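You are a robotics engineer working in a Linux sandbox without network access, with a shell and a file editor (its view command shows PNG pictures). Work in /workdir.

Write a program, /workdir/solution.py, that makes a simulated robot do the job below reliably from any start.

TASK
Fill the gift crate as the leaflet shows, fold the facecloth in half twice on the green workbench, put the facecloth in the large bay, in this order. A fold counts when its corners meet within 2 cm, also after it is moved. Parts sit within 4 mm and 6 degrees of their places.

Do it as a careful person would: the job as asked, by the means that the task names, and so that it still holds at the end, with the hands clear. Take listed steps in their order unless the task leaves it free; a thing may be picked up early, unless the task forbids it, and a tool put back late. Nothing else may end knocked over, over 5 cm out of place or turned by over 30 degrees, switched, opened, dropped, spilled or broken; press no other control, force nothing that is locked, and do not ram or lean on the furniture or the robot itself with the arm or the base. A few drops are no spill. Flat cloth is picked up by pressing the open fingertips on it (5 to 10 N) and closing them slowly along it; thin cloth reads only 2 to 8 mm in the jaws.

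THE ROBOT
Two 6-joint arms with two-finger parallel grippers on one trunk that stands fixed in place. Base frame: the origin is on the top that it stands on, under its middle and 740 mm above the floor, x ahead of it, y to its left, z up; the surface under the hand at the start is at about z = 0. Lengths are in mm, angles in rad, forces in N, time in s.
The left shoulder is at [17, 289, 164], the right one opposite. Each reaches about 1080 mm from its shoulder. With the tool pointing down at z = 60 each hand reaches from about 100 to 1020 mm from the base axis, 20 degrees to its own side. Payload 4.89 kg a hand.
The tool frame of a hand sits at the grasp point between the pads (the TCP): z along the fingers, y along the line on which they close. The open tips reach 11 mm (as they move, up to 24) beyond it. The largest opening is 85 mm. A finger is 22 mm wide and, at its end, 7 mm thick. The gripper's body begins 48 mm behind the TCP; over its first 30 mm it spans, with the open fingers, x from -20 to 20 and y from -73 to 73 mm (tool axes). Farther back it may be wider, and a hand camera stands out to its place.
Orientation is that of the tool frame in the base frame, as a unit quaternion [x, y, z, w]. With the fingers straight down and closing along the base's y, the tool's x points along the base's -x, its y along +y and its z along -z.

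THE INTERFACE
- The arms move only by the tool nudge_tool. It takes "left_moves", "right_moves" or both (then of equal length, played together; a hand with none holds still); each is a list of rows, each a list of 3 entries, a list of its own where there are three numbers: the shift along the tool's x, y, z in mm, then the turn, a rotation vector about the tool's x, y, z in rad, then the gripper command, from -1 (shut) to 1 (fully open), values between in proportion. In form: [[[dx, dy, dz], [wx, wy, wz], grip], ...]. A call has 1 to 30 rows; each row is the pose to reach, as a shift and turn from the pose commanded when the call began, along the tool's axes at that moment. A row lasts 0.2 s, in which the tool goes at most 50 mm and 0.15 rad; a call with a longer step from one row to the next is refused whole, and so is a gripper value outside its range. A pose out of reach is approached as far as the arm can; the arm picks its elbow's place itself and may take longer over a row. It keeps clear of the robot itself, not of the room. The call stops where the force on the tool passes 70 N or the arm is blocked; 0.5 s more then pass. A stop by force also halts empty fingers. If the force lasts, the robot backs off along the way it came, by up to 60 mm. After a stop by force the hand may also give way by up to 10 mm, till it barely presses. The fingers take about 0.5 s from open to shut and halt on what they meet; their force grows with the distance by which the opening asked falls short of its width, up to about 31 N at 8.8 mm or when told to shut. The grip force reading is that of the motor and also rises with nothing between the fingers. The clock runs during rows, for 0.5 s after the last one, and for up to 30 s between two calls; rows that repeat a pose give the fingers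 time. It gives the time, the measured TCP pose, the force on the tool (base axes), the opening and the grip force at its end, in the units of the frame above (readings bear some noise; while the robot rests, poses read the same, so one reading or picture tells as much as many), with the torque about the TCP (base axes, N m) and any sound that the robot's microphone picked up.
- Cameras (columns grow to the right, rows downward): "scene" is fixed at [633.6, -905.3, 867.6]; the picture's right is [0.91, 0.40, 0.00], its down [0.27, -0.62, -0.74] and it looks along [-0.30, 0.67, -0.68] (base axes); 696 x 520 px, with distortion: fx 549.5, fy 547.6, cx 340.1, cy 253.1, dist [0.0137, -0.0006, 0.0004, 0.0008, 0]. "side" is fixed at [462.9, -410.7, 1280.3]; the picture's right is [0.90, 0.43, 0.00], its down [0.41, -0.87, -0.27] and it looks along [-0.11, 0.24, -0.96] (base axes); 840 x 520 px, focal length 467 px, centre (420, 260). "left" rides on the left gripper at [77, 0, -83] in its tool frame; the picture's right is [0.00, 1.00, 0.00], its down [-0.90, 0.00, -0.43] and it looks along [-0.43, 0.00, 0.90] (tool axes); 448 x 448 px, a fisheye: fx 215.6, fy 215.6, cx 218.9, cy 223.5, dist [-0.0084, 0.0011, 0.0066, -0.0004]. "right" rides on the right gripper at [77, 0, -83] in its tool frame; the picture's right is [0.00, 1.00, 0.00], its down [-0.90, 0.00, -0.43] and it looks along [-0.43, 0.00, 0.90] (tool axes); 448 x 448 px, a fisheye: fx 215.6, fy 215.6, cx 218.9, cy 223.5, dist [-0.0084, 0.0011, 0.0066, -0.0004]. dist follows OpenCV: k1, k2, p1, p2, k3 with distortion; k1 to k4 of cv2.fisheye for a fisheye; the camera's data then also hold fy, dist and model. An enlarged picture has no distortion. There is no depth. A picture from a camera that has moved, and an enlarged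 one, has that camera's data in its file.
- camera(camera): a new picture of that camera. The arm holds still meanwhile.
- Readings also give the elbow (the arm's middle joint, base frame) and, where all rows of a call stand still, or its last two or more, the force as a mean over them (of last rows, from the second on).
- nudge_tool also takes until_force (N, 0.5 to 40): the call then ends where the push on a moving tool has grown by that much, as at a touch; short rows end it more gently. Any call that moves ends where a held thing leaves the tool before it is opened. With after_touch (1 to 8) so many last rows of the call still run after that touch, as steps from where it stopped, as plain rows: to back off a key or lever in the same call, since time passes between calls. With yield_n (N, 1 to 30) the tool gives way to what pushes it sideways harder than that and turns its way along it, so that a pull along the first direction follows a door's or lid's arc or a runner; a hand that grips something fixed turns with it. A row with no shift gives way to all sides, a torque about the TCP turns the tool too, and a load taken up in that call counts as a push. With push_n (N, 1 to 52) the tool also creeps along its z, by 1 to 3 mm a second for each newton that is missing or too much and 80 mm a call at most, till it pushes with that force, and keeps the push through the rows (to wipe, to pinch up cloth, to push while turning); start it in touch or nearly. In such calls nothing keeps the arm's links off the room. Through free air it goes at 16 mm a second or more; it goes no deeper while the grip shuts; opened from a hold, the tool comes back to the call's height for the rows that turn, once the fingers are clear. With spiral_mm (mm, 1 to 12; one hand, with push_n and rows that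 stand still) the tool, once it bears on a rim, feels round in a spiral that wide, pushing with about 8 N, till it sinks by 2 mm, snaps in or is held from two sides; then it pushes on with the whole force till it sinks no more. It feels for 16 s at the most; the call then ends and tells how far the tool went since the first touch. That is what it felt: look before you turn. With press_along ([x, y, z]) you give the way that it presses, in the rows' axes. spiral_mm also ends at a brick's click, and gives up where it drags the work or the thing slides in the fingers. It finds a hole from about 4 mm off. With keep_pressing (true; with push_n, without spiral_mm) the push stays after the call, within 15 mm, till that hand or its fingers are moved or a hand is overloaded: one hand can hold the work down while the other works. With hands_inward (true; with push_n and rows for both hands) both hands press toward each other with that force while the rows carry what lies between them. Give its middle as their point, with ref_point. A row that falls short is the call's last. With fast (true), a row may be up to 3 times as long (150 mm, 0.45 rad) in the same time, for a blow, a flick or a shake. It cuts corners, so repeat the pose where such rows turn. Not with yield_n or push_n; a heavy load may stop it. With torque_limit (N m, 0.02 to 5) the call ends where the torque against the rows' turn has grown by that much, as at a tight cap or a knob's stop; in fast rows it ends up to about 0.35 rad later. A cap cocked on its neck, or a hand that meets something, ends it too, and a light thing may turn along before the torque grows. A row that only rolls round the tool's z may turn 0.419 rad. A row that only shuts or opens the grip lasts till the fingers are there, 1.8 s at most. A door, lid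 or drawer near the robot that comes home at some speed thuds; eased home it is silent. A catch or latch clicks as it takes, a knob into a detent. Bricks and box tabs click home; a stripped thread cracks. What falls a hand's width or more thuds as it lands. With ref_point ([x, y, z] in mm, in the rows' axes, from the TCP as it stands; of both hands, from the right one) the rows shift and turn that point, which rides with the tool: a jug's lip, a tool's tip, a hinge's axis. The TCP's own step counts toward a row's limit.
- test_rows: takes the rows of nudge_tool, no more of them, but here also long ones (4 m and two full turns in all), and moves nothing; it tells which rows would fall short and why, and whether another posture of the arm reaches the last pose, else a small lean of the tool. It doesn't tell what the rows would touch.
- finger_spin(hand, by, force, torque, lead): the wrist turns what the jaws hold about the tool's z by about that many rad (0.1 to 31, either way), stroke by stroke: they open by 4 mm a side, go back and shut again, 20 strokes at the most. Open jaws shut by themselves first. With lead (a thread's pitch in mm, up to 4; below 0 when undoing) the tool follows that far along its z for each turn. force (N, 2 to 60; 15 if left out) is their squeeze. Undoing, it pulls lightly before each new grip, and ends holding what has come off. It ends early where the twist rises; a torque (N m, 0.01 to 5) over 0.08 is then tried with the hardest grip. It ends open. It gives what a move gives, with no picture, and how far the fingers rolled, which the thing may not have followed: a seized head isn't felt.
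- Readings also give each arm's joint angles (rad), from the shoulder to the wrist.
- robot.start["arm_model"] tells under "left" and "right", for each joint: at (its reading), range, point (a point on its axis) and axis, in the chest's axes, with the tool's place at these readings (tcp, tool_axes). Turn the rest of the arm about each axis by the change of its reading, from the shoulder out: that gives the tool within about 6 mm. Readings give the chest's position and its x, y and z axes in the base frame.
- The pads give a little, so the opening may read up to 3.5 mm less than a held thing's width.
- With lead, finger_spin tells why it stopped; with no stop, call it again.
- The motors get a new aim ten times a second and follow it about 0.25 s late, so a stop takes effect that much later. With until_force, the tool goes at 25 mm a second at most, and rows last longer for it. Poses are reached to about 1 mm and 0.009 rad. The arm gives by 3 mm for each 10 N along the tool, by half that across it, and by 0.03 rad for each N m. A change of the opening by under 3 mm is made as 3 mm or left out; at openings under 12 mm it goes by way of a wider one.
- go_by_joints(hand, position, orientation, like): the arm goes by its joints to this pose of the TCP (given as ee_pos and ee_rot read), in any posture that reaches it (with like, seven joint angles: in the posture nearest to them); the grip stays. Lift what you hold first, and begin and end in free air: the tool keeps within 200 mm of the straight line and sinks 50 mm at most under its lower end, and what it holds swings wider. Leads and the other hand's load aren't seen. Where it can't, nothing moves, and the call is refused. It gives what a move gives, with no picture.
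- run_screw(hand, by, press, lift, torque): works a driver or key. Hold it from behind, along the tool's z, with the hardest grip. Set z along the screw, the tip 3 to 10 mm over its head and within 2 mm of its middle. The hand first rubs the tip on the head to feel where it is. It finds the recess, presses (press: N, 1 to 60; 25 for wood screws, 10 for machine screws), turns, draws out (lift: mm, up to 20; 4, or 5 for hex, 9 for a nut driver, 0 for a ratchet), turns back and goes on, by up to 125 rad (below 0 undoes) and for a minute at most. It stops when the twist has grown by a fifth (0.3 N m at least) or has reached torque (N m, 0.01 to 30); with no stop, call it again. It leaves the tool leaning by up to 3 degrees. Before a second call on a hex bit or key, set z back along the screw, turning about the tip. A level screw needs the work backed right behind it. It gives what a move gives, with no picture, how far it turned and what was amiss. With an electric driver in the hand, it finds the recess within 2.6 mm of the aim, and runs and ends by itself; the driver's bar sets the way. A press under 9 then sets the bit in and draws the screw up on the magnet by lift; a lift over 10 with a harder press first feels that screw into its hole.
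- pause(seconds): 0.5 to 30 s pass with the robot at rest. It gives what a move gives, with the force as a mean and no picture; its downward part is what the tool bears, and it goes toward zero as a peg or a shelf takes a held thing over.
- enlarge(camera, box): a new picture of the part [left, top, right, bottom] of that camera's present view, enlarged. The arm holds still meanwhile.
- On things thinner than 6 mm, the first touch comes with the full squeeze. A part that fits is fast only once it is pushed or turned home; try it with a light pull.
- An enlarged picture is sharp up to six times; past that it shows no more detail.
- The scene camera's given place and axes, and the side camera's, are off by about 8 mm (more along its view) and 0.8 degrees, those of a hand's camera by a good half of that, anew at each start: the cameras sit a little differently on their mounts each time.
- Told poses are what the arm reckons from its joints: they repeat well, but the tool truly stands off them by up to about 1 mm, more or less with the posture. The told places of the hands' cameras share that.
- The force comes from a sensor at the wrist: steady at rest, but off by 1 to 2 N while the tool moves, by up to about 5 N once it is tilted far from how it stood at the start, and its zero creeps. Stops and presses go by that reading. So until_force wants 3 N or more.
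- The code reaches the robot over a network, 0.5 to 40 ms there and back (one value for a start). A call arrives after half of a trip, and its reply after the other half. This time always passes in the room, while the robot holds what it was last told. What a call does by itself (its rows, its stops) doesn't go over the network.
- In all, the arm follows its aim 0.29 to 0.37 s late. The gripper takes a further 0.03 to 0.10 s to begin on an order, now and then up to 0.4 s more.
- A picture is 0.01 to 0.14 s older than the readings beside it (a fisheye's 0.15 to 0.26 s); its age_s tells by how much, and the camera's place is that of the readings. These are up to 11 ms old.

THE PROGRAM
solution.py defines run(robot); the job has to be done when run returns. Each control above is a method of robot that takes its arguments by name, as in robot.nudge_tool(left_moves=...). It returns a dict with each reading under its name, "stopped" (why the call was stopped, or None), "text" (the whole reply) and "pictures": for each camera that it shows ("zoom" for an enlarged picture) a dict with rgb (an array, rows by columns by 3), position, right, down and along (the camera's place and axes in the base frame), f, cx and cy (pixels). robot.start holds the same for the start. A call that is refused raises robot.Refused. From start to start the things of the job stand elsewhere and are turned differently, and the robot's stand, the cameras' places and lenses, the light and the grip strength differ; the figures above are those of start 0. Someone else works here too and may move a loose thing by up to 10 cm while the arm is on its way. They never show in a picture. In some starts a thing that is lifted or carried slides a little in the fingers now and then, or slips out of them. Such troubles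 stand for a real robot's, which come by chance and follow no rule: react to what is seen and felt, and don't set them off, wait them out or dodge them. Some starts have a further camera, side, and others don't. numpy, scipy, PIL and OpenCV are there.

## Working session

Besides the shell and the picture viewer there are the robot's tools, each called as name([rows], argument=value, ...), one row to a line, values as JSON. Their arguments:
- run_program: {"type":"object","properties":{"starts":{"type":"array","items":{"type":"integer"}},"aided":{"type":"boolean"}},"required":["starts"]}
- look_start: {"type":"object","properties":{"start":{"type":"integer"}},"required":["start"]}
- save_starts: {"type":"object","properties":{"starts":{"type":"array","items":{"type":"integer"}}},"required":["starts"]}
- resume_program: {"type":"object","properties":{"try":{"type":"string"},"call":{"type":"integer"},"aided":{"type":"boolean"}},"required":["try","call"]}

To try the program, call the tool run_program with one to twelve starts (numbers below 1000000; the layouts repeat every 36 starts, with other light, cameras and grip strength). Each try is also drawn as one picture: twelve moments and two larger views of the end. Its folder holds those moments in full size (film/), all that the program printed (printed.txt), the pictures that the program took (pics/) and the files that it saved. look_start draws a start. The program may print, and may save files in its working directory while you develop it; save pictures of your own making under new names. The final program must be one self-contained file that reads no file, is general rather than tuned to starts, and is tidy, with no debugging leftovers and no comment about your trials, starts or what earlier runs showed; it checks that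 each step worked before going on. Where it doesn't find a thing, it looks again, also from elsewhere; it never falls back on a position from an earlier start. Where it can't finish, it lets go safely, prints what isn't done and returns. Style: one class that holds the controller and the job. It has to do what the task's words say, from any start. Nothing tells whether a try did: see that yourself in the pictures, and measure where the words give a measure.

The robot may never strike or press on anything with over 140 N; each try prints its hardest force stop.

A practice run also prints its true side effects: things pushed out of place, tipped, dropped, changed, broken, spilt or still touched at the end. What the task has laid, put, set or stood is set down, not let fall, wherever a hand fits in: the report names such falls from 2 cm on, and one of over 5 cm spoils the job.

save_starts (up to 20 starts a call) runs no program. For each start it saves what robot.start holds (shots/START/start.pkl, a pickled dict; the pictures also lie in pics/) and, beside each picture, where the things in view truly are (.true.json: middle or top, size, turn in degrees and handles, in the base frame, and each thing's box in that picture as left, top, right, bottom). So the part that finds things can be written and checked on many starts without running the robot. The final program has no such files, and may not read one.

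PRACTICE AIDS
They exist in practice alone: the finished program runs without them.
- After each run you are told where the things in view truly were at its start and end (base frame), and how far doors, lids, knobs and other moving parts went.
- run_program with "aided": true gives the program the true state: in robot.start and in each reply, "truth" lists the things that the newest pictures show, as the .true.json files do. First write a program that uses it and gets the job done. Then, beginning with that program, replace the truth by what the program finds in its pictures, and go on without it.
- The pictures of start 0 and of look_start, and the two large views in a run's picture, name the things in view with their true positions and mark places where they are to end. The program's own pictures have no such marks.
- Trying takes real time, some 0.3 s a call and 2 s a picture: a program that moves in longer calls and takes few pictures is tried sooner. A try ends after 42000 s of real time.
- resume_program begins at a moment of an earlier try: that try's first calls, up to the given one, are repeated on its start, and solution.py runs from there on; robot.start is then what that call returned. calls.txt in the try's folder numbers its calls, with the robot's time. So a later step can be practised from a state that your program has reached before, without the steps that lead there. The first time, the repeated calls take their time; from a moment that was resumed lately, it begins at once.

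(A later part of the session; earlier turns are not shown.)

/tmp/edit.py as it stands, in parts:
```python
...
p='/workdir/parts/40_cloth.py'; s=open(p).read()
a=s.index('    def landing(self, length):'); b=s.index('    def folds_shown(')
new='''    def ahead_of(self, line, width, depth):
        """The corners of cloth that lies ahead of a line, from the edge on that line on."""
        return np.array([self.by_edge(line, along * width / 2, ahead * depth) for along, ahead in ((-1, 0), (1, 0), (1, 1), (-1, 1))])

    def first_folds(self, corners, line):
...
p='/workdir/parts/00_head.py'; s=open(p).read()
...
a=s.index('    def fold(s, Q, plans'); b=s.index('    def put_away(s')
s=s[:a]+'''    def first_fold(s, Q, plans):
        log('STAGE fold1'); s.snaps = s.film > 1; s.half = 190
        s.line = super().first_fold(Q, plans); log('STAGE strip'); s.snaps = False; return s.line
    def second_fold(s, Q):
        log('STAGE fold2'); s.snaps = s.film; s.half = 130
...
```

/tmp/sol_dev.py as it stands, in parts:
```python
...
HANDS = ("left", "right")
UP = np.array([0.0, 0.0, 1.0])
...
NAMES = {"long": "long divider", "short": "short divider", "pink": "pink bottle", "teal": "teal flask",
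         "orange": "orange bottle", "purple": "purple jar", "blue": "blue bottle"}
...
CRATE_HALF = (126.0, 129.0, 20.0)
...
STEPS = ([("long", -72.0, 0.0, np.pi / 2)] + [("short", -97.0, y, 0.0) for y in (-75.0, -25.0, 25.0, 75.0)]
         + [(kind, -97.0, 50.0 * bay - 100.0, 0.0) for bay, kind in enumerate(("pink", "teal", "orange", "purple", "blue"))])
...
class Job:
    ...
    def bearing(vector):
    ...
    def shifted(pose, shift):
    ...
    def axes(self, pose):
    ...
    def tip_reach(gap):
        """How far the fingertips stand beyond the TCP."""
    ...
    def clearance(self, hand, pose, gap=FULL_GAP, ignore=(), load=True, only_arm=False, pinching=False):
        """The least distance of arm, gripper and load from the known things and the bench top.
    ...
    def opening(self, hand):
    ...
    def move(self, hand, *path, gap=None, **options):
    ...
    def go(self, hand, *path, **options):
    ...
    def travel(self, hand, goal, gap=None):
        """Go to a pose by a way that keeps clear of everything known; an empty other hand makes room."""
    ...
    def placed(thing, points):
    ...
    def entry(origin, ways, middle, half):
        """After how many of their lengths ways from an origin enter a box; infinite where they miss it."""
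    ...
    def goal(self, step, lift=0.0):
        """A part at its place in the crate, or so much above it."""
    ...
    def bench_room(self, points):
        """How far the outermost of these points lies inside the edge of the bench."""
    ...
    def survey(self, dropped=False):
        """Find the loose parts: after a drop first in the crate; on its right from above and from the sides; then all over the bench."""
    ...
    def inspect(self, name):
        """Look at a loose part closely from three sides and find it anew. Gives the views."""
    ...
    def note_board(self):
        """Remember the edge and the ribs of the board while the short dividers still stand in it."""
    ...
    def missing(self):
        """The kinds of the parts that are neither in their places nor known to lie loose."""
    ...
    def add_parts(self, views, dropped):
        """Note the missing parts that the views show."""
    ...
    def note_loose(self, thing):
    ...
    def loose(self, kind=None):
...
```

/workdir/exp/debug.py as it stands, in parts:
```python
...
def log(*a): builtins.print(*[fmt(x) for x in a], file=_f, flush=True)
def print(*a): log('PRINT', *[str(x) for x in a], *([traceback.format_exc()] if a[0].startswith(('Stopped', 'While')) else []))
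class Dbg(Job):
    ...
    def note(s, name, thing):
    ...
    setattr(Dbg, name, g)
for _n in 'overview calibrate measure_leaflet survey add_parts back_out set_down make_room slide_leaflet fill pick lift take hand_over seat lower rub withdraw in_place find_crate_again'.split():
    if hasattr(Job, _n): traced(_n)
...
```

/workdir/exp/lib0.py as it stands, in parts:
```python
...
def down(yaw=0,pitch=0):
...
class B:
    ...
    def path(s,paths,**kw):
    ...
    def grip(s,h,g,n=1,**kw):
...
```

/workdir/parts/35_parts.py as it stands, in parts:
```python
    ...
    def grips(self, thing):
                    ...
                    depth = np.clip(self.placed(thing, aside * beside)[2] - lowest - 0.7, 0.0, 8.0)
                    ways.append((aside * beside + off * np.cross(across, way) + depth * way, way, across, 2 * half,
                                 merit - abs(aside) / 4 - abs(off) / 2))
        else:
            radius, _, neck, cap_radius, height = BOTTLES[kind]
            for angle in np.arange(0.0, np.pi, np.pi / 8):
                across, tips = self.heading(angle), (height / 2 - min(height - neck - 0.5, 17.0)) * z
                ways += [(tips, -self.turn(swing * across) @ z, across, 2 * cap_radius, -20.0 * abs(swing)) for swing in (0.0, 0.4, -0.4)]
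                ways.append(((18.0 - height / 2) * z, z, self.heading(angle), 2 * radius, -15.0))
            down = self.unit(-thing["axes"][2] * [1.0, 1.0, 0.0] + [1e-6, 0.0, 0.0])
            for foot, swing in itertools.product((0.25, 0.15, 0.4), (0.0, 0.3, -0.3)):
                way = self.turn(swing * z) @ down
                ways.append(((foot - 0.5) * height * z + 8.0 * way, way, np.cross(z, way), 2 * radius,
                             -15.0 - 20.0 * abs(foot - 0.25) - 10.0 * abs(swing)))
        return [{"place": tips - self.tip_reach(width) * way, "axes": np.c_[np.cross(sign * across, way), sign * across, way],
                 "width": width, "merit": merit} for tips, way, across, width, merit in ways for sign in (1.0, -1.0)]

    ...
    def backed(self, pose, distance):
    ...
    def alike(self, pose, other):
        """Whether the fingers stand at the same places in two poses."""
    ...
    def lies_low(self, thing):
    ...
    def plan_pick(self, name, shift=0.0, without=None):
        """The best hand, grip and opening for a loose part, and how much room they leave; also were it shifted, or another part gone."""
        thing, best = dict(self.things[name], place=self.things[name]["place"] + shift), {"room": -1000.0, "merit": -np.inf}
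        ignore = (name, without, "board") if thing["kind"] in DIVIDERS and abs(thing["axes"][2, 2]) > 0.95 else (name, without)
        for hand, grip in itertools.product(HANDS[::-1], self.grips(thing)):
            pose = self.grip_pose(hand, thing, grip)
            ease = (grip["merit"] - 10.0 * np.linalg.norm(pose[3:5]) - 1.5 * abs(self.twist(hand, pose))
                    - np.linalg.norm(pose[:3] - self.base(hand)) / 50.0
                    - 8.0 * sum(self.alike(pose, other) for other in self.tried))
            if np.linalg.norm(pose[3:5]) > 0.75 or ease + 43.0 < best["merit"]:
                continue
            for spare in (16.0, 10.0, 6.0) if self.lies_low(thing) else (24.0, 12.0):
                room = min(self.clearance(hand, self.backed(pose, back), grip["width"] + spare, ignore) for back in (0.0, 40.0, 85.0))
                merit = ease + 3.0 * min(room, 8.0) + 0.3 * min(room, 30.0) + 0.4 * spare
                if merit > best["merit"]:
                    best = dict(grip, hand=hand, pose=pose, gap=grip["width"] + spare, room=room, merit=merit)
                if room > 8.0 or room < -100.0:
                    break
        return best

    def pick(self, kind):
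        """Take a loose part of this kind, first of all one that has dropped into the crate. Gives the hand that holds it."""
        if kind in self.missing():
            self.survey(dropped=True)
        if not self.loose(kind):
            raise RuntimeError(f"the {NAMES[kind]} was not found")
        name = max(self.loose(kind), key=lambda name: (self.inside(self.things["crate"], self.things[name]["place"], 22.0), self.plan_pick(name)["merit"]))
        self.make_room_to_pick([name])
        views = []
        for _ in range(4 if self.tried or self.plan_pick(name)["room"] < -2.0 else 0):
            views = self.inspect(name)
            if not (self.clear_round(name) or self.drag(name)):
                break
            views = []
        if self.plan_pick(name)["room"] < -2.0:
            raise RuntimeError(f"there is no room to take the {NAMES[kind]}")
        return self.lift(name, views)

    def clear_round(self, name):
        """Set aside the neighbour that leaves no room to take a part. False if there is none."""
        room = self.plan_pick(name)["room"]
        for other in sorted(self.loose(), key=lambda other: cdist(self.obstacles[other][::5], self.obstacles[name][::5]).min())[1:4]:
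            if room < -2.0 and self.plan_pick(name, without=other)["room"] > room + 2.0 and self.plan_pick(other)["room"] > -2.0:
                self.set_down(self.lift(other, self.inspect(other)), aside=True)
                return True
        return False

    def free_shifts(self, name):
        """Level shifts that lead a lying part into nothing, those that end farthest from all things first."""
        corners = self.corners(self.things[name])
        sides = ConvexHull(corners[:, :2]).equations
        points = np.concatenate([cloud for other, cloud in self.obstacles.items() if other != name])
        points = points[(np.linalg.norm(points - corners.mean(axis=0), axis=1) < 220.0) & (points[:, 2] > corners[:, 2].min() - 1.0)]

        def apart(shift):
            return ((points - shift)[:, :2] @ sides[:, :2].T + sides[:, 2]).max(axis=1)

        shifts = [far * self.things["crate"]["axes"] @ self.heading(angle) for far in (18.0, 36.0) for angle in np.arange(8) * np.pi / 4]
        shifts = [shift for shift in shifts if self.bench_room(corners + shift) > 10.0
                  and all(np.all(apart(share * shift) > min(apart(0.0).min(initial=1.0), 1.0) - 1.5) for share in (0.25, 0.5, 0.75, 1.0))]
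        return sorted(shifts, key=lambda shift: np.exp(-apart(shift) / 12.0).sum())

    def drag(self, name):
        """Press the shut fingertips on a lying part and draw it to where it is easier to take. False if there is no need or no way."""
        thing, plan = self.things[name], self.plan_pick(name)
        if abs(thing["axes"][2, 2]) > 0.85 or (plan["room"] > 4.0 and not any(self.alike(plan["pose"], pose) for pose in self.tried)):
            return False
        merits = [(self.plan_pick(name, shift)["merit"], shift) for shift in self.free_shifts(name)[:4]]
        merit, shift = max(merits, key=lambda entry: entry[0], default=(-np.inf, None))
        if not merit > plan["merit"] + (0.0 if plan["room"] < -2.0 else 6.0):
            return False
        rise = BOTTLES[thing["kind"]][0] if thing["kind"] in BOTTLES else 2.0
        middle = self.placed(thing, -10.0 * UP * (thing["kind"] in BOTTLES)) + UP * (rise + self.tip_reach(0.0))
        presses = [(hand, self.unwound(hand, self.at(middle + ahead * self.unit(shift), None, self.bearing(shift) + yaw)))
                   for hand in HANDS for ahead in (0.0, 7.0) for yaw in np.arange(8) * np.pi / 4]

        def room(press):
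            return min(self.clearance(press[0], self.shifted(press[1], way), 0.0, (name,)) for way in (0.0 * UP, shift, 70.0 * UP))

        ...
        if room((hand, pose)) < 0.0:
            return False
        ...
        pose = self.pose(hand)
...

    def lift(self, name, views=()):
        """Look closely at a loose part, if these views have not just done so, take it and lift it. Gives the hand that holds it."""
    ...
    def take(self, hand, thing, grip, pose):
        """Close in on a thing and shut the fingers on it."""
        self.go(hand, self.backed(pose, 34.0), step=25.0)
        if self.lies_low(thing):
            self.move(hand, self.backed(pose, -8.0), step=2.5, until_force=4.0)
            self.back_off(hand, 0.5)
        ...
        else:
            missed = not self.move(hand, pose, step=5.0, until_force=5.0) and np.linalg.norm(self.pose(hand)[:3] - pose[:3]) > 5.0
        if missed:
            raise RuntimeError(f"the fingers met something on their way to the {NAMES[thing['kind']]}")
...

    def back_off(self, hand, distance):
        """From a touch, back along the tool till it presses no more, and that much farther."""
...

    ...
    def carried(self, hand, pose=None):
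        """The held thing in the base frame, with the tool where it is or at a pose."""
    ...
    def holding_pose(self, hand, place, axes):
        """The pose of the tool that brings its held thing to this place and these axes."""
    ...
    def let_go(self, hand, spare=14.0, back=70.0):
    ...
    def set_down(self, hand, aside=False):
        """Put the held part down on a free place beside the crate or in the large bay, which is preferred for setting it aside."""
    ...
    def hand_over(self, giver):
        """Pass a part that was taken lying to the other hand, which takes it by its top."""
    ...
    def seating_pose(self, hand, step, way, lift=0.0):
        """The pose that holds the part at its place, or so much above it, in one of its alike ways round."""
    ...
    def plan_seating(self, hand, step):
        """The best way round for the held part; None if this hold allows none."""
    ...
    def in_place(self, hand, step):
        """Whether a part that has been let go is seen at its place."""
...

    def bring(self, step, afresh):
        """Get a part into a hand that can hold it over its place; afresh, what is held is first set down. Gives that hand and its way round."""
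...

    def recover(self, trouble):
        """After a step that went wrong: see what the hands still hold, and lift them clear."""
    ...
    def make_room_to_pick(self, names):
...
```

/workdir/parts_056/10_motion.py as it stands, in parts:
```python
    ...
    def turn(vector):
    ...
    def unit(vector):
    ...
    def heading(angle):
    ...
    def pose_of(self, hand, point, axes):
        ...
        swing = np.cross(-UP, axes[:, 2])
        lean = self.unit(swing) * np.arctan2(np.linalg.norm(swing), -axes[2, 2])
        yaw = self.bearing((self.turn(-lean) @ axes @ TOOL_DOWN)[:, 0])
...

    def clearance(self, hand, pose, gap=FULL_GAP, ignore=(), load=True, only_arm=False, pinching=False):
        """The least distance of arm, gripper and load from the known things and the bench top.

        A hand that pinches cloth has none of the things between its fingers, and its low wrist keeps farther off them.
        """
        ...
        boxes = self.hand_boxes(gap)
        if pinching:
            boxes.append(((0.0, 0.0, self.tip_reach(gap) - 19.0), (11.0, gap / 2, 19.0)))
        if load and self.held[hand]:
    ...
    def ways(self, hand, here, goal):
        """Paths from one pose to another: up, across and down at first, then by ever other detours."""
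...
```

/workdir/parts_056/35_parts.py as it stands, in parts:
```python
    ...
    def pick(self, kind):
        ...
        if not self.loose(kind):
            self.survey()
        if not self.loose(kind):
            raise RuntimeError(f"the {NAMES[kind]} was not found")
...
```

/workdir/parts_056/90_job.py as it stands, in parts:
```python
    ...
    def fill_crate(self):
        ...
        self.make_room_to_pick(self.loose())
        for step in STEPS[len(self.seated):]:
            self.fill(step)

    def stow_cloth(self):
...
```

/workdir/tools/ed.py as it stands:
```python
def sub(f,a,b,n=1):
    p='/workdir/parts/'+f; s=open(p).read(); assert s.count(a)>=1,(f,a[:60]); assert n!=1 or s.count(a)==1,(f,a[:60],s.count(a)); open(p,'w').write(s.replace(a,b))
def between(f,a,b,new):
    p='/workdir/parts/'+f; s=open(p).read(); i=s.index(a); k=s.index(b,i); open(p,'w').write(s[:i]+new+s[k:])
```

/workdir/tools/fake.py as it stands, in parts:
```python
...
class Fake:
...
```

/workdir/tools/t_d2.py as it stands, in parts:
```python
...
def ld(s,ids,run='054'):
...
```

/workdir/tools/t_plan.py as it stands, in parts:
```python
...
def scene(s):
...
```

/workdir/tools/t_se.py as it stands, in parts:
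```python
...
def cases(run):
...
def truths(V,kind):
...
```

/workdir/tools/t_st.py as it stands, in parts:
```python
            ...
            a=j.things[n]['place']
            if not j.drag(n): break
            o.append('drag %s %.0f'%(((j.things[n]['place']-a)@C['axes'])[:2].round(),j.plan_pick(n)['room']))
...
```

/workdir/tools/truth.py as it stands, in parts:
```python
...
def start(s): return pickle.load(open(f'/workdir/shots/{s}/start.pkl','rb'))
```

```bash
cd /workdir/tools; python3 - <<'E'
from ed import *
sub('10_motion.py','lean = self.unit(swing) * np.arctan2','lean = self.unit(swing + [1e-7, 0.0, 0.0]) * np.arctan2')
sub('10_motion.py','load=True, only_arm=False, pinching=False):','load=True, only_arm=False, taking=False, pinching=False):')
sub('10_motion.py','A hand that pinches cloth has none of the things between its fingers, and its low wrist keeps farther off them.','A hand that is taking a part or pinching cloth has none of the things between its fingers; the latter keeps its low wrist farther off them.')
sub('10_motion.py','        if pinching:\n            boxes','        if taking or pinching:\n            boxes')
sub('35_parts.py','grip["width"] + spare, ignore) for back','grip["width"] + spare, ignore, taking=True) for back')
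sub('35_parts.py','''                ways.append(((18.0 - height / 2) * z, z, self.heading(angle), 2 * radius, -15.0))
''','''                ways += [((16.0 - height / 2) * z, self.turn(swing * across) @ z, across, 2 * radius, -15.0) for swing in (0.7, -0.7)]
''')
E
export OMP_NUM_THREADS=1 OPENBLAS_NUM_THREADS=1; (timeout 560 python3 t_st.py 4 > /tmp/a0.txt 2>&1 &  timeout 560 python3 t_st.py 20 > /tmp/a1.txt 2>&1; wait); cat /tmp/a0.txt /tmp/a1.txt | cut -c1-200
```

```text
4 short (-97, -50, 7) room -4 NOROOM 4s
4 short (-97, -50, 7) room -3 drag [-0. 36.] 8 l w45+16 ho 0.8 7s
4 short (-97, -103, 7) room -3 NOROOM 4s
4 short (-100, -99, 7) room -4 drag [-0. 36.] 6 r w45+16 ho 0.8 7s
4 short (-97, 103, 7) room -4 NOROOM 3s
4 short (-97, 46, 7) room -4 NOROOM 5s
4 short (-110, 20, 22) room 7 l w45+12 ho 1.1 15s
4 short (-84, 20, 22) room 7 l w45+12 ho 1.1 14s
4 short (-97, -13, 22) room -8 NOROOM 5s
4 short (-97, -7, 17) room -4 drag [-0. 18.] -4 drag [-0. 36.] -4 NOROOM 11s
4 short (96, -104, 7) room -4 drag [-36.   0.] 10 r w45+16 ho 0.8 10s
4 short (30, 104, 7) room 18 l w45+16 ho 0.4 5s
4 short (-46, 0, 7) room 27 l w36+16 down [10.  0.  7.] room 20 l w45+16 ho 0.8 5s
4 short (20, -149, 2) room 17 r w45+16 ho 0.8 3s
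4 short (100, 100, 7) room -4 drag [  0. -36.] 8 l w45+16 ho 0.8 7s
4 purple (43, 89, 33) room 32 l w41+24 ho 1.2 3s
4 purple (98, 100, 33) room 3 l w41+24 ho 1.2 4s
4 purple (99, 0, 25.5) room -4 drag [-18.   0.] 5 l w41+12 ho 0.8 7s
4 teal (70, 102, 25) room -5 drag [  0. -18.] 5 l w40+12 ho 0.8 5s
4 orange (-46, 0, 25) room -2 drag [13. 13.] 3 drag [18. -0.] 9 l w39+24 ho 0.8 8s
4 pink (-97, -50, 47) room 33 l w20+24 seat 0s
4 pink (-97, -70, 59) room 14 r w38+24 ho 0.8 1s
4 blue (-97, 100, 44) room 22 l w39+24 ho 1.2 4s
4 purple (-97, 50, 33) room 1 l w41+24 ho 1.2 6s
4 long (100, 0, 10) room 6 l w11+16 ho 0.8 2s
4 long (-101, 0, 10) room 5 l w11+16 ho 0.8 2s
20 short (-97, -50, 7) room -4 NOROOM 4s
20 short (-97, -50, 7) room -2 drag [ 0. 36.] 9 r w45+16 ho 0.8 7s
20 short (-97, -103, 7) room -4 NOROOM 4s
20 short (-100, -99, 7) room -4 drag [ 0. 36.] 6 r w45+16 ho 0.8 7s
20 short (-97, 103, 7) room -3 NOROOM 4s
20 short (-97, 46, 7) room -4 NOROOM 6s
20 short (-110, 20, 22) room 7 r w45+12 ho 1.4 14s
20 short (-84, 20, 22) room 7 r w45+12 ho 1.4 14s
20 short (-97, -13, 22) room -8 NOROOM 6s
20 short (-97, -7, 17) room -4 NOROOM 6s
20 short (96, -104, 7) room -4 drag [-36.  -0.] 9 r w45+16 ho 0.8 11s
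20 short (30, 104, 7) room 18 l w45+16 ho 0.4 6s
20 short (-46, 0, 7) room 27 r w36+16 down [10. -0.  7.] room 20 r w45+16 ho 0.8 6s
20 short (20, -149, 2) room 17 r w45+16 ho 0.8 4s
20 short (100, 100, 7) room -4 drag [ -0. -36.] 8 l w45+16 ho 0.8 7s
20 purple (43, 89, 33) room 29 l w41+24 ho 1.2 5s
20 purple (98, 100, 33) room 3 l w41+24 ho 1.2 6s
20 purple (99, 0, 25.5) room -4 drag [-18.   0.] 5 r w41+12 ho 0.8 7s
20 teal (70, 102, 25) room -5 drag [ -0. -18.] 5 l w40+12 ho 1.1 6s
20 orange (-46, 0, 25) room -2 drag [13. 13.] 3 drag [18.  0.] 9 r w39+24 ho 0.8 9s
20 pink (-97, -50, 47) room 33 r w20+24 seat 1s
20 pink (-97, -70, 59) room 14 r w38+24 ho 0.8 2s
20 blue (-97, 100, 44) room 22 l w39+24 ho 1.2 5s
20 purple (-97, 50, 33) room 1 r w41+24 ho 1.2 8s
20 long (100, 0, 10) room 6 r w11+16 ho 0.8 3s
20 long (-101, 0, 10) room 5 r w11+16 ho 0.8 3s
```

```bash
cd /workdir/tools; python3 - <<'E'
from ed import *
between('35_parts.py','''        views = []
        for _ in range(4 if''','''        return self.lift(name, views)''','''        views = []
        for turn in range(4 if self.tried or self.plan_pick(name)["room"] < -2.0 else 0):
            views = self.inspect(name)
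            if not (self.clear_round(name) or self.drag(name, anyhow=turn == 0)):
                break
            views = []
        if self.plan_pick(name)["room"] < (-7.0 if self.lies_low(self.things[name]) else -2.0):
            raise RuntimeError(f"there is no room to take the {NAMES[kind]}")
''')
between('35_parts.py','    def free_shifts(self, name):','''        presses = [''','''    def shifts(self, name):
        """Level shifts of a part, those that end farthest from all things first; with each, whether it leads into nothing."""
        corners = self.corners(self.things[name])
        sides = ConvexHull(corners[:, :2]).equations
        points = np.concatenate([cloud for other, cloud in self.obstacles.items() if other != name])
        points = points[(np.linalg.norm(points - corners.mean(axis=0), axis=1) < 220.0) & (points[:, 2] > corners[:, 2].min() - 1.0)]

        def apart(shift):
            return ((points - shift)[:, :2] @ sides[:, :2].T + sides[:, 2]).max(axis=1)

        shifts = [far * self.things["crate"]["axes"] @ self.heading(angle) for far in (18.0, 36.0) for angle in np.arange(8) * np.pi / 4]
        least = min(apart(0.0).min(initial=1.0), 1.0) - 1.5
        return [(shift, all(np.all(apart(share * shift) > least) for share in (0.25, 0.5, 0.75, 1.0)))
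                for shift in sorted(shifts, key=lambda shift: np.exp(-apart(shift) / 12.0).sum()) if self.bench_room(corners + shift) > 10.0]

    def drag(self, name, anyhow):
        """Press the shut fingertips on a lying or leaning part and draw it to where it is easier to take. False if that isn't done.

        With anyhow, a part that can't be taken is drawn towards the most open side even if it can hardly move.
        """
        thing, plan, shifts = self.things[name], self.plan_pick(name), self.shifts(name)
        if abs(thing["axes"][2, 2]) > 0.98 or (plan["room"] > 4.0 and not any(self.alike(plan["pose"], pose) for pose in self.tried)):
            return False
        merits = [(self.plan_pick(name, shift)["merit"], shift) for shift in [shift for shift, free in shifts if free][:4]]
        merit, shift = max(merits, key=lambda entry: entry[0], default=(-np.inf, None))
        if not merit > plan["merit"] + 6.0:
            if not (anyhow and shifts and plan["room"] < -2.0):
                return False
            shift = 14.0 * self.unit(shifts[0][0])
        corners = self.corners(thing)
        middle = corners[corners[:, 2] > corners[:, 2].max() - 6.0].mean(axis=0)
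        middle[2] = corners[:, 2].max() + self.tip_reach(0.0)
''')
sub('35_parts.py','''        self.go(hand, self.backed(pose, 34.0), step=25.0)
        if self.lies_low(thing):
''','''        if self.lies_low(thing) and grip.get("room", 0.0) < -2.0:
            missed = not self.squeeze_in(hand, pose, grip["width"])
        elif self.lies_low(thing):
            self.go(hand, self.backed(pose, 40.0), step=25.0)
''')
sub('35_parts.py','''        else:
            missed = not self.move(hand, pose, step=5.0''','''        else:
            self.go(hand, self.backed(pose, 34.0), step=25.0)
            missed = not self.move(hand, pose, step=5.0''')
sub('35_parts.py','    def back_off(self, hand, distance):','''    def squeeze_in(self, hand, pose, width):
        """Feel one finger down along what stands close beside a flat part. False if the fingers don't get near the part."""
        gap, across = width + 5.0, self.axes(pose)[:, 1]
        out = max((across, -across), key=lambda way: self.clearance(hand, self.shifted(self.backed(pose, 12.0), 8.0 * way), gap))
        above = self.shifted(self.backed(pose, 8.0), 8.0 * out)
        self.go(hand, self.backed(above, 36.0), gap=gap, step=25.0)
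        if not self.move(hand, above, step=4.0, until_force=5.0):
            return False
        self.move(hand, self.shifted(above, -12.0 * out), step=1.0, until_force=3.0)
        self.move(hand, self.backed(self.shifted(self.pose(hand), -0.7 * out), -13.0), step=1.5, until_force=16.0)
        return True

    def back_off(self, hand, distance):''')
E
cat > ../exp/d10.py <<'E'

class Ex(Cl):
    drop = -1; until = 1e9
    def seat(s, hand, step, way):
        first = step not in s.dropped; s.dropped.add(step); s.drop = -1
        if first and s.flat and step[0] == 'short' and step[2] < 0:
            C = s.things['crate']; g = s.goal(step); A = C['axes'] @ s.turn([-0.5, 0, 0]); foot = s.placed(C, [-97, step[2] - (41 if step[2] > -70 else 43), 8])
            base = s.seating_pose(hand, step, way); T = s.carried(hand, base)
            pose = s.holding_pose(hand, foot + 18 * A[:, 2], A @ C['axes'].T @ T['axes'])
            s.travel(hand, s.shifted(pose, 70 * UP)); s.move(hand, pose, step=4.0, until_force=5.0); s.let_go(hand, 5.0, 70.0)
            log('DROP', 'short', s.pose(hand)[:3], 'rel', 'flat'); raise RuntimeError('scripted')
        if first and s.rng.random() < {'short': 0.8, 'long': 0.4}.get(step[0], 0.4): s.drop = int(s.rng.choice([0, 0, 1, 1, 2]))
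        super().seat(hand, step, way)
    def call(s, name, **a):
        if s.now['time_s'] > s.until: s.until = 1e9; raise TimeoutError('slow')
        h = next((h for h in HANDS if s.held[h] and h + '_moves' in a), None)
        if s.drop >= 0 and name == 'nudge_tool' and h and s.stack[-1] == 'seat':
            s.drop -= 1
            if s.drop < 0:
                rows = a[h + '_moves']; k = int(s.rng.integers(0, len(rows))); rows = [list(r) for r in rows[:k + 2]]
                for r in rows[k:]: r[2] = 2 * (s.held[h]['width'] + 25) / 85 - 1
                super().call(name, **{h + '_moves': rows}); log('DROP', s.held[h]['kind'], s.pose(h)[:3], 'rel', (s.pose(h)[:3] - s.things['crate']['place']) @ s.things['crate']['axes'])
                r = super().call(name, **{h + '_moves': [[[0, 0, 0], [0, 0, 0], -1]]})
                s.now['stopped'] = 'scripted'; return dict(r, stopped='scripted')
        return super().call(name, **a)
    def fill(s, step):
        t = s.now['time_s']; s.until = t + 650
        try: super().fill(step); log('FILLED', step[0], s.now['time_s'] - t); s.until = 1e9
        except (RuntimeError, TimeoutError):
            log('FAILED', step[0], s.now['time_s'] - t); s.until = 1e9; raise TimeoutError('give up')
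    def stow_cloth(s): pass
    def return_leaflet(s): pass
def run(robot):
    k = int(abs(robot.start['left_ee_pos'][0]) * 10)
    s = Ex(robot); s.dropped = set(); s.rng = np.random.default_rng(k); s.flat = k % 3 == 0; log('FLAT', s.flat)
    try: s.run()
    except Exception: log(traceback.format_exc())
    log('END', s.calls, s.now['time_s'])
E
sed -i 's/ back_out set_down / back_out inspect clear_round drag squeeze_in set_down /' ../exp/debug.py
sed -i 's/if not j.drag(n): break/if not j.drag(n,_==0): break/; s/q\[.room.\]<-2/q["room"]<(-7 if j.lies_low(j.things[n]) else -2)/' t_st.py
python3 - <<'E'
from truth import *
print([(s,int(abs(start(s)['left_ee_pos'][0])*10)%3==0) for s in range(40) if int(abs(start(s)['left_ee_pos'][0])*10)%3==0])
E
cat > t_fs.py <<'E'
# first surveys of logged runs: does add_parts still find all parts?
from t_se import *
from t_d2 import ld
run=sys.argv[1]
for s,k,r in cases(run):
    if k or s%2!=int(sys.argv[2]): continue
    j,V=ld(s,[m['id'] for m in r[:3]],run); t0=time.time()
    for n in j.loose(): j.note(n,None)
    j.add_parts(V,False); E=[]
    for n in j.loose():
        T=truths(V,j.things[n]['kind']); E.append(min([np.linalg.norm(t['centre']-j.things[n]['place']) for t in T],default=99))
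    print(s,'missing',j.missing(),np.round(E).astype(int),'%.0fs'%(time.time()-t0),flush=True)
E
export OMP_NUM_THREADS=1 OPENBLAS_NUM_THREADS=1; (timeout 560 python3 t_st.py 4 2>&1 | head -10 > /tmp/a0.txt &  (timeout 250 python3 t_fs.py 055 0; timeout 250 python3 t_fs.py 055 1) > /tmp/a1.txt 2>&1; wait); cat /tmp/a0.txt /tmp/a1.txt | cut -c1-200
```

```text
[(0, True), (5, True), (7, True), (8, True), (15, True), (22, True), (24, True), (25, True), (28, True), (30, True), (33, True), (36, True), (37, True), (39, True)]
4 short (-97, -50, 7) room -4 l w45+6 ho 0.8 5s
4 short (-97, -50, 7) room -3 drag [-0. 36.] 8 l w45+16 ho 0.8 6s
4 short (-97, -103, 7) room -3 r w45+6 ho 0.8 6s
4 short (-100, -99, 7) room -4 drag [-0. 36.] 6 r w45+16 ho 0.8 7s
4 short (-97, 103, 7) room -4 l w45+6 ho 0.8 5s
4 short (-97, 46, 7) room -4 l w45+6 ho 0.8 7s
4 short (-110, 20, 22) room 7 l w45+12 ho 1.1 15s
4 short (-84, 20, 22) room 7 l w45+12 ho 1.1 14s
4 short (-97, -13, 22) room -8 drag [-0. 36.] 3 drag [-0. 36.] 4 l w4+24 seat 17s
4 short (-97, -7, 17) room -4 l w45+6 ho 0.9 10s
10 missing [] [ 9 10  8  4  9  5  4  5  4  8] 17s
16 missing [] [8 8 4 1 4 0 2 1 2 1] 17s
18 missing [] [3 2 6 7 6 3 4 3 3 3] 18s
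28 missing [] [8 8 1 8 8 3 3 3 4 5] 17s
36 missing [] [4 2 4 1 1 1 2 2 2 1] 16s
38 missing [] [8 4 2 5 3 3 1 1 5 5] 17s
1 missing [] [5 3 2 8 2 2 1 2 3 4] 17s
21 missing [] [5 3 4 8 4 4 6 4 4 4] 17s
27 missing [] [2 5 5 1 4 2 2 2 2 4] 18s
31 missing [] [5 3 4 5 4 4 3 5 4 3] 17s
61 missing [] [ 5  5  8  4 33  3  1  3  1  4] 16s
```

```bash
cd /workdir/tools; python3 - <<'E'
from ed import *
sub('10_motion.py','(11.0, gap / 2, 19.0)))','(11.0, gap / 2 + (7.5 if taking else 0.0), 19.0)))')
E
grep -m12 'note v1[0-9] [a-z]* [0-9]' ../runs/055_start61/log.txt | cut -c1-130; export OMP_NUM_THREADS=1 OPENBLAS_NUM_THREADS=1; (timeout 560 python3 t_st.py 4 > /tmp/a0.txt 2>&1  &  timeout 560 python3 t_c.py 1 5 7 9 12 13 17 23 25 33 34 35 > /tmp/a1.txt 2>&1; wait); cat /tmp/a0.txt /tmp/a1.txt | cut -c1-200
```

```text
     note v17 pink 0 pink@[319.0, -353.2, 42.0] z[0.0, 0.0, 1.0] yaw9.6 sup0.83 TRUE [322.0, -355.0, 42.0] yaw -130.0 tilt 0
     note v17 teal 0 teal@[251.9, -452.6, 48.0] z[0.0, -0.0, 1.0] yaw-1.0 sup0.81 TRUE [253.0, -453.0, 48.0] yaw -1.0 tilt 0
     note v17 orange 0 orange@[672.6, -360.8, 40.4] z[-0.003, 0.002, 1.0] yaw3.0 sup0.79 TRUE [673.0, -362.0, 43.0] yaw -174.0 til
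     note v17 blue 0 blue@[549.1, -359.6, 43.0] z[0.0, -0.0, 1.0] yaw-22.1 sup0.93 TRUE [550.0, -360.0, 47.0] yaw 180.0 tilt 0
     note v17 short 0 short@[465.0, -287.7, 22.0] z[0.0, -0.0, 1.0] yaw90.3 sup0.72 TRUE [467.0, -290.0, 26.0] yaw 90.0 tilt 0
     note v17 short 1 short@[399.0, -287.8, 22.0] z[0.0, -0.0, 1.0] yaw90.8 sup0.71 TRUE [401.0, -290.0, 26.0] yaw 90.0 tilt 0
     note v17 short 2 short@[531.7, -288.1, 18.0] z[-0.0, 0.0, 1.0] yaw90.4 sup0.65 TRUE [533.0, -290.0, 26.0] yaw 90.0 tilt 0
     note v17 short 3 short@[598.9, -289.0, 22.0] z[-0.0, 0.0, 1.0] yaw92.1 sup0.52 TRUE [599.0, -290.0, 26.0] yaw 90.0 tilt 0
     note v17 long 0 long@[522.1, -503.4, 18.0] z[0.0, -0.0, 1.0] yaw160.8 sup0.40 TRUE [553.0, -515.0, 18.0] yaw -19.0 tilt 0
4 short (-97, -50, 7) room -10 NOROOM 4s
4 short (-97, -50, 7) room -8 drag [-0. 36.] 8 l w45+16 ho 0.8 7s
4 short (-97, -103, 7) room -9 NOROOM 4s
4 short (-100, -99, 7) room -8 drag [-0. 36.] 6 r w45+16 ho 0.8 7s
4 short (-97, 103, 7) room -9 NOROOM 4s
4 short (-97, 46, 7) room -10 drag [-0. 36.] 0 l w36+6 down [10.  0.  7.] room 20 l w45+16 ho 0.8 12s
4 short (-110, 20, 22) room 7 l w45+12 ho 1.1 15s
4 short (-84, 20, 22) room 7 l w45+12 ho 1.1 14s
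4 short (-97, -13, 22) room -6 drag [-0. 36.] 3 drag [-0. 36.] 4 l w4+24 seat 17s
4 short (-97, -7, 17) room -9 drag [-0. 18.] 1 l w36+16 down [10.  0.  7.] room 20 l w45+16 ho 0.8 11s
4 short (96, -104, 7) room -9 drag [-36.   0.] 10 r w45+16 ho 0.8 10s
4 short (30, 104, 7) room 18 l w45+16 ho 0.4 5s
4 short (-46, 0, 7) room 27 l w36+16 down [10.  0.  7.] room 20 l w45+16 ho 0.8 5s
4 short (20, -149, 2) room 17 r w45+16 ho 0.8 3s
4 short (100, 100, 7) room -8 drag [  0. -36.] 8 l w45+16 ho 0.8 7s
4 purple (43, 89, 33) room 32 l w41+24 ho 1.2 2s
4 purple (98, 100, 33) room 3 l w41+24 ho 1.2 4s
4 purple (99, 0, 25.5) room -8 drag [-18.   0.] 5 l w41+12 ho 0.8 7s
4 teal (70, 102, 25) room -9 drag [  0. -18.] 5 l w40+12 ho 0.8 5s
4 orange (-46, 0, 25) room -6 drag [13. 13.] 3 drag [18. -0.] 9 l w39+24 ho 0.8 8s
4 pink (-97, -50, 47) room 33 l w20+24 seat 0s
4 pink (-97, -70, 59) room 14 r w38+24 ho 0.8 1s
4 blue (-97, 100, 44) room 22 l w39+24 ho 1.2 4s
4 purple (-97, 50, 33) room 1 l w41+24 ho 1.2 5s
4 long (100, 0, 10) room 6 l w11+16 ho 0.8 2s
4 long (-101, 0, 10) room 5 l w11+16 ho 0.8 2s
 1 | slid l [ 0. 60.] | cal 5 | ho orange z200 | parks 5 | 8s
 5 | slid l [ 0. 40.] | cal 5 | ho long z200 | ho pink z200 | parks 9 | 12s
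 7 | slid l [ 0. 40.] | cal 5 | parks 2 | 7s
 9 | slid l [ 0. 60.] | cal 5 | long room -2 | ho long z200 | parks 4 | 11s
12 | slid l [ 0. 80.] | cal 6 | parks 4 | 8s
13 | cal 5 | FAIL 'giving' [] [array([487.9, 462.9, 420. ,   0. ,  -0. ,   0. ]), array([ 451. , -240. ,  149.6,    0. ,    0. ,   -0. ])] | parks 2 | 15s
17 | slid l [  0. 160.] | cal 6 | parks 2 | 8s
23 | slid l [ 0. 20.] | cal 5 | parks 2 | 18s
25 | slid l [  0. 120.] | cal 6 | parks 3 | 8s
33 | slid l [25. 20.] | cal 5 | parks 2 | 7s
34 | cal 5 | parks 1 | 6s
35 | slid l [ 0. 60.] | cal 5 | ho orange z200 | parks 5 | 10s
```

```bash
cd /workdir/tools; python3 - <<'E'
from ed import *
between('35_parts.py','    def squeeze_in(self','    def back_off(self','')
sub('35_parts.py','''        if self.lies_low(thing) and grip.get("room", 0.0) < -2.0:
            missed = not self.squeeze_in(hand, pose, grip["width"])
        elif self.lies_low(thing):
            self.go(hand, self.backed(pose, 40.0), step=25.0)
''','''        self.go(hand, self.backed(pose, 40.0 if self.lies_low(thing) else 34.0), step=25.0)
        if self.lies_low(thing):
''')
sub('35_parts.py','''            self.go(hand, self.backed(pose, 34.0), step=25.0)
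            missed = not''','''            missed = not''')
between('35_parts.py','    def pick(self, kind):','    def clear_round(','''    def in_small_bays(self, name):
        crate = self.things["crate"]
        x, y, _ = ((self.corners(self.things[name]) - crate["place"]) @ crate["axes"]).T
        return x.min() < STEPS[0][1] + 8.0 and x.max() > 3.0 - CRATE_HALF[0] and y.min() < CRATE_HALF[1] - 3.0 and y.max() > 3.0 - CRATE_HALF[1]

    def pick(self, kind):
        """Take a loose part of this kind, but first of all any that has dropped into the small bays. Gives the hand that holds it."""
        if kind in self.missing():
            self.survey(dropped=True)
        names = list(filter(self.in_small_bays, self.loose())) or self.loose(kind)
        if not names:
            raise RuntimeError(f"the {NAMES[kind]} was not found")
        name = max(names, key=lambda name: self.plan_pick(name)["merit"])
        self.make_room_to_pick([name])
        views = []
        for turn in range(6 if self.tried or self.plan_pick(name)["room"] < -2.0 else 0):
            views = self.inspect(name)
            if not (self.clear_round(name) or self.drag(name, anyhow=turn == 0) or self.dig_out(name)):
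                break
            views = []
        if self.plan_pick(name)["room"] < -2.0:
            raise RuntimeError(f"there is no room to take the {NAMES[self.things[name]['kind']]}")
        return self.lift(name, views)

    def dig_out(self, name):
        """Take the last placed part out again if there is no room for one that has dropped into the small bays. False if there is no need."""
        if not (self.seated and self.in_small_bays(name) and self.plan_pick(name)["room"] < -2.0):
            return False
        step = self.seated.pop()
        del self.obstacles[step]
        self.note_loose(self.goal(step))
        last = self.loose()[-1]
        if self.plan_pick(last)["room"] < -2.0:
            raise RuntimeError(f"the {NAMES[step[0]]} cannot be taken out again")
        self.set_down(self.lift(last), aside=True)
        return True

''')
between('35_parts.py','    def bring(self, step, afresh):','    def recover(self','''    def next_step(self):
        return STEPS[len(self.seated)]

    def bring(self, afresh):
        """Get the next part into a hand that can hold it over its place; afresh, what is held is first set down. Gives that hand and its way round."""
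        for hand in [hand for hand in HANDS if self.held[hand] and (afresh or self.held[hand]["kind"] != self.next_step()[0])]:
            self.set_down(hand, aside=True)
        hand = next((hand for hand in HANDS if self.held[hand]), None) or self.pick(self.next_step()[0])
        step = self.next_step()
        if self.held[hand]["kind"] != step[0]:
            raise RuntimeError(f"the {NAMES[self.held[hand]['kind']]} was in the way")
        if self.plan_seating(hand, step) is None:
            hand = self.hand_over(hand)
        way = self.plan_seating(hand, step)
        if way is None:
            raise RuntimeError(f"the {NAMES[step[0]]} cannot be held over its place")
        return hand, way

    def fill(self):
        """Get the next part into its place; wherever it drops on the way, it is taken up again."""
        self.tried = []
        for attempt in range(14):
            try:
                hand, way = self.bring(afresh=attempt % 3 == 2)
                step = self.next_step()
                self.seat(hand, step, way)
                if not self.in_place(hand, step):
                    raise RuntimeError(f"the {NAMES[step[0]]} is not seen in its place")
                self.seated.append(step)
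                self.note("crate", self.things["crate"])
                return
            except RuntimeError as trouble:
                self.recover(trouble)
        raise RuntimeError(f"the {NAMES[self.next_step()[0]]} is not in its place")

''')
sub('90_job.py','''        for step in STEPS[len(self.seated):]:
            self.fill(step)
''','''        for _ in range(2 * len(STEPS)):
            if len(self.seated) == len(STEPS):
                return
            self.fill()
        raise RuntimeError("parts had to be taken out again too often")
''')
sub('90_job.py','''        self.survey()
        self.note_board()''','''        self.survey(dropped=bool(self.tried))
        self.note_board()''')
E
sed -i 's/ drag squeeze_in / drag dig_out /' ../exp/debug.py
python3 - <<'E'
s=open('/workdir/exp/d10.py').read()
s=s.replace("def fill(s, step):\n        t = s.now['time_s']; s.until = t + 650","def fill(s):\n        step = s.next_step(); t = s.now['time_s']; s.until = t + 750").replace("super().fill(step)","super().fill()")
open('/workdir/exp/d10.py','w').write(s)
E
cat > /tmp/x.py <<'E'
import sys; sys.path.insert(0,'/workdir/tools')
from fake import *
j=scene(13); j.robot=Fake(j); j.now=dict(j.robot.st)
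for n in j.loose(): print(n,j.things[n]['place'],round(np.degrees(j.bearing(j.things[n]['axes'][:,0]))))
print(j.things['crate']['place'],j.things['leaflet']['place'])
n=j.loose('long')[0]; p=j.plan_pick(n); print({k:p[k] for k in ('hand','pose','place','room','merit','gap')})
h=p['hand']; j.note(n,None); j.held[h]=dict(j.thing('long', -p['axes'].T @ p['place'], p['axes'].T), width=p['width'])
for w in range(4): q=j.seating_pose(h,S.STEPS[0],w); print(q,[round(j.clearance(h,j.shifted(q,S.UP*l),j.opening(h)+12,load=False),1) for l in (0,60,120)],j.opening(h))
E
python3 /tmp/x.py; grep -n "def scene" -B2 -A14 fake.py
```

```text
long 0 [ 712. -335.   18.] 97
short 0 [ 649. -240.   26.] 90
short 1 [ 583. -240.   26.] 90
short 2 [ 517. -240.   26.] 90
short 3 [ 451. -240.   26.] 90
pink 0 [ 358. -455.   42.] 0
teal 0 [ 390. -267.   48.] 0
orange 0 [ 353. -385.   43.] 0
purple 0 [ 533. -386.   36.] 0
blue 0 [ 600. -310.   47.] 0
[569.   7.   0.] [227. -18.   0.]
{'hand': 'right', 'pose': array([ 712.  , -335.  ,   38.  ,    0.  ,    0.  ,   -1.45]), 'place': array([ 0.,  0., 20.]), 'room': 14.261482352259506, 'merit': np.float64(22.42928350591003), 'gap': 28.0}
[497.18  12.02  43.     0.     0.    -1.64] [-2.1, 52.0, 102.0] 85.2
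[497.18  12.02  43.     0.     0.     1.5 ] [-2.1, 52.0, 102.0] 85.2
[497.18  12.02   3.     3.14   0.     1.64] [-1000.0, -1000.0, -1000.0] 85.2
[497.18  12.02   3.     3.14   0.     4.78] [-1000.0, -1000.0, -1000.0] 85.2
```

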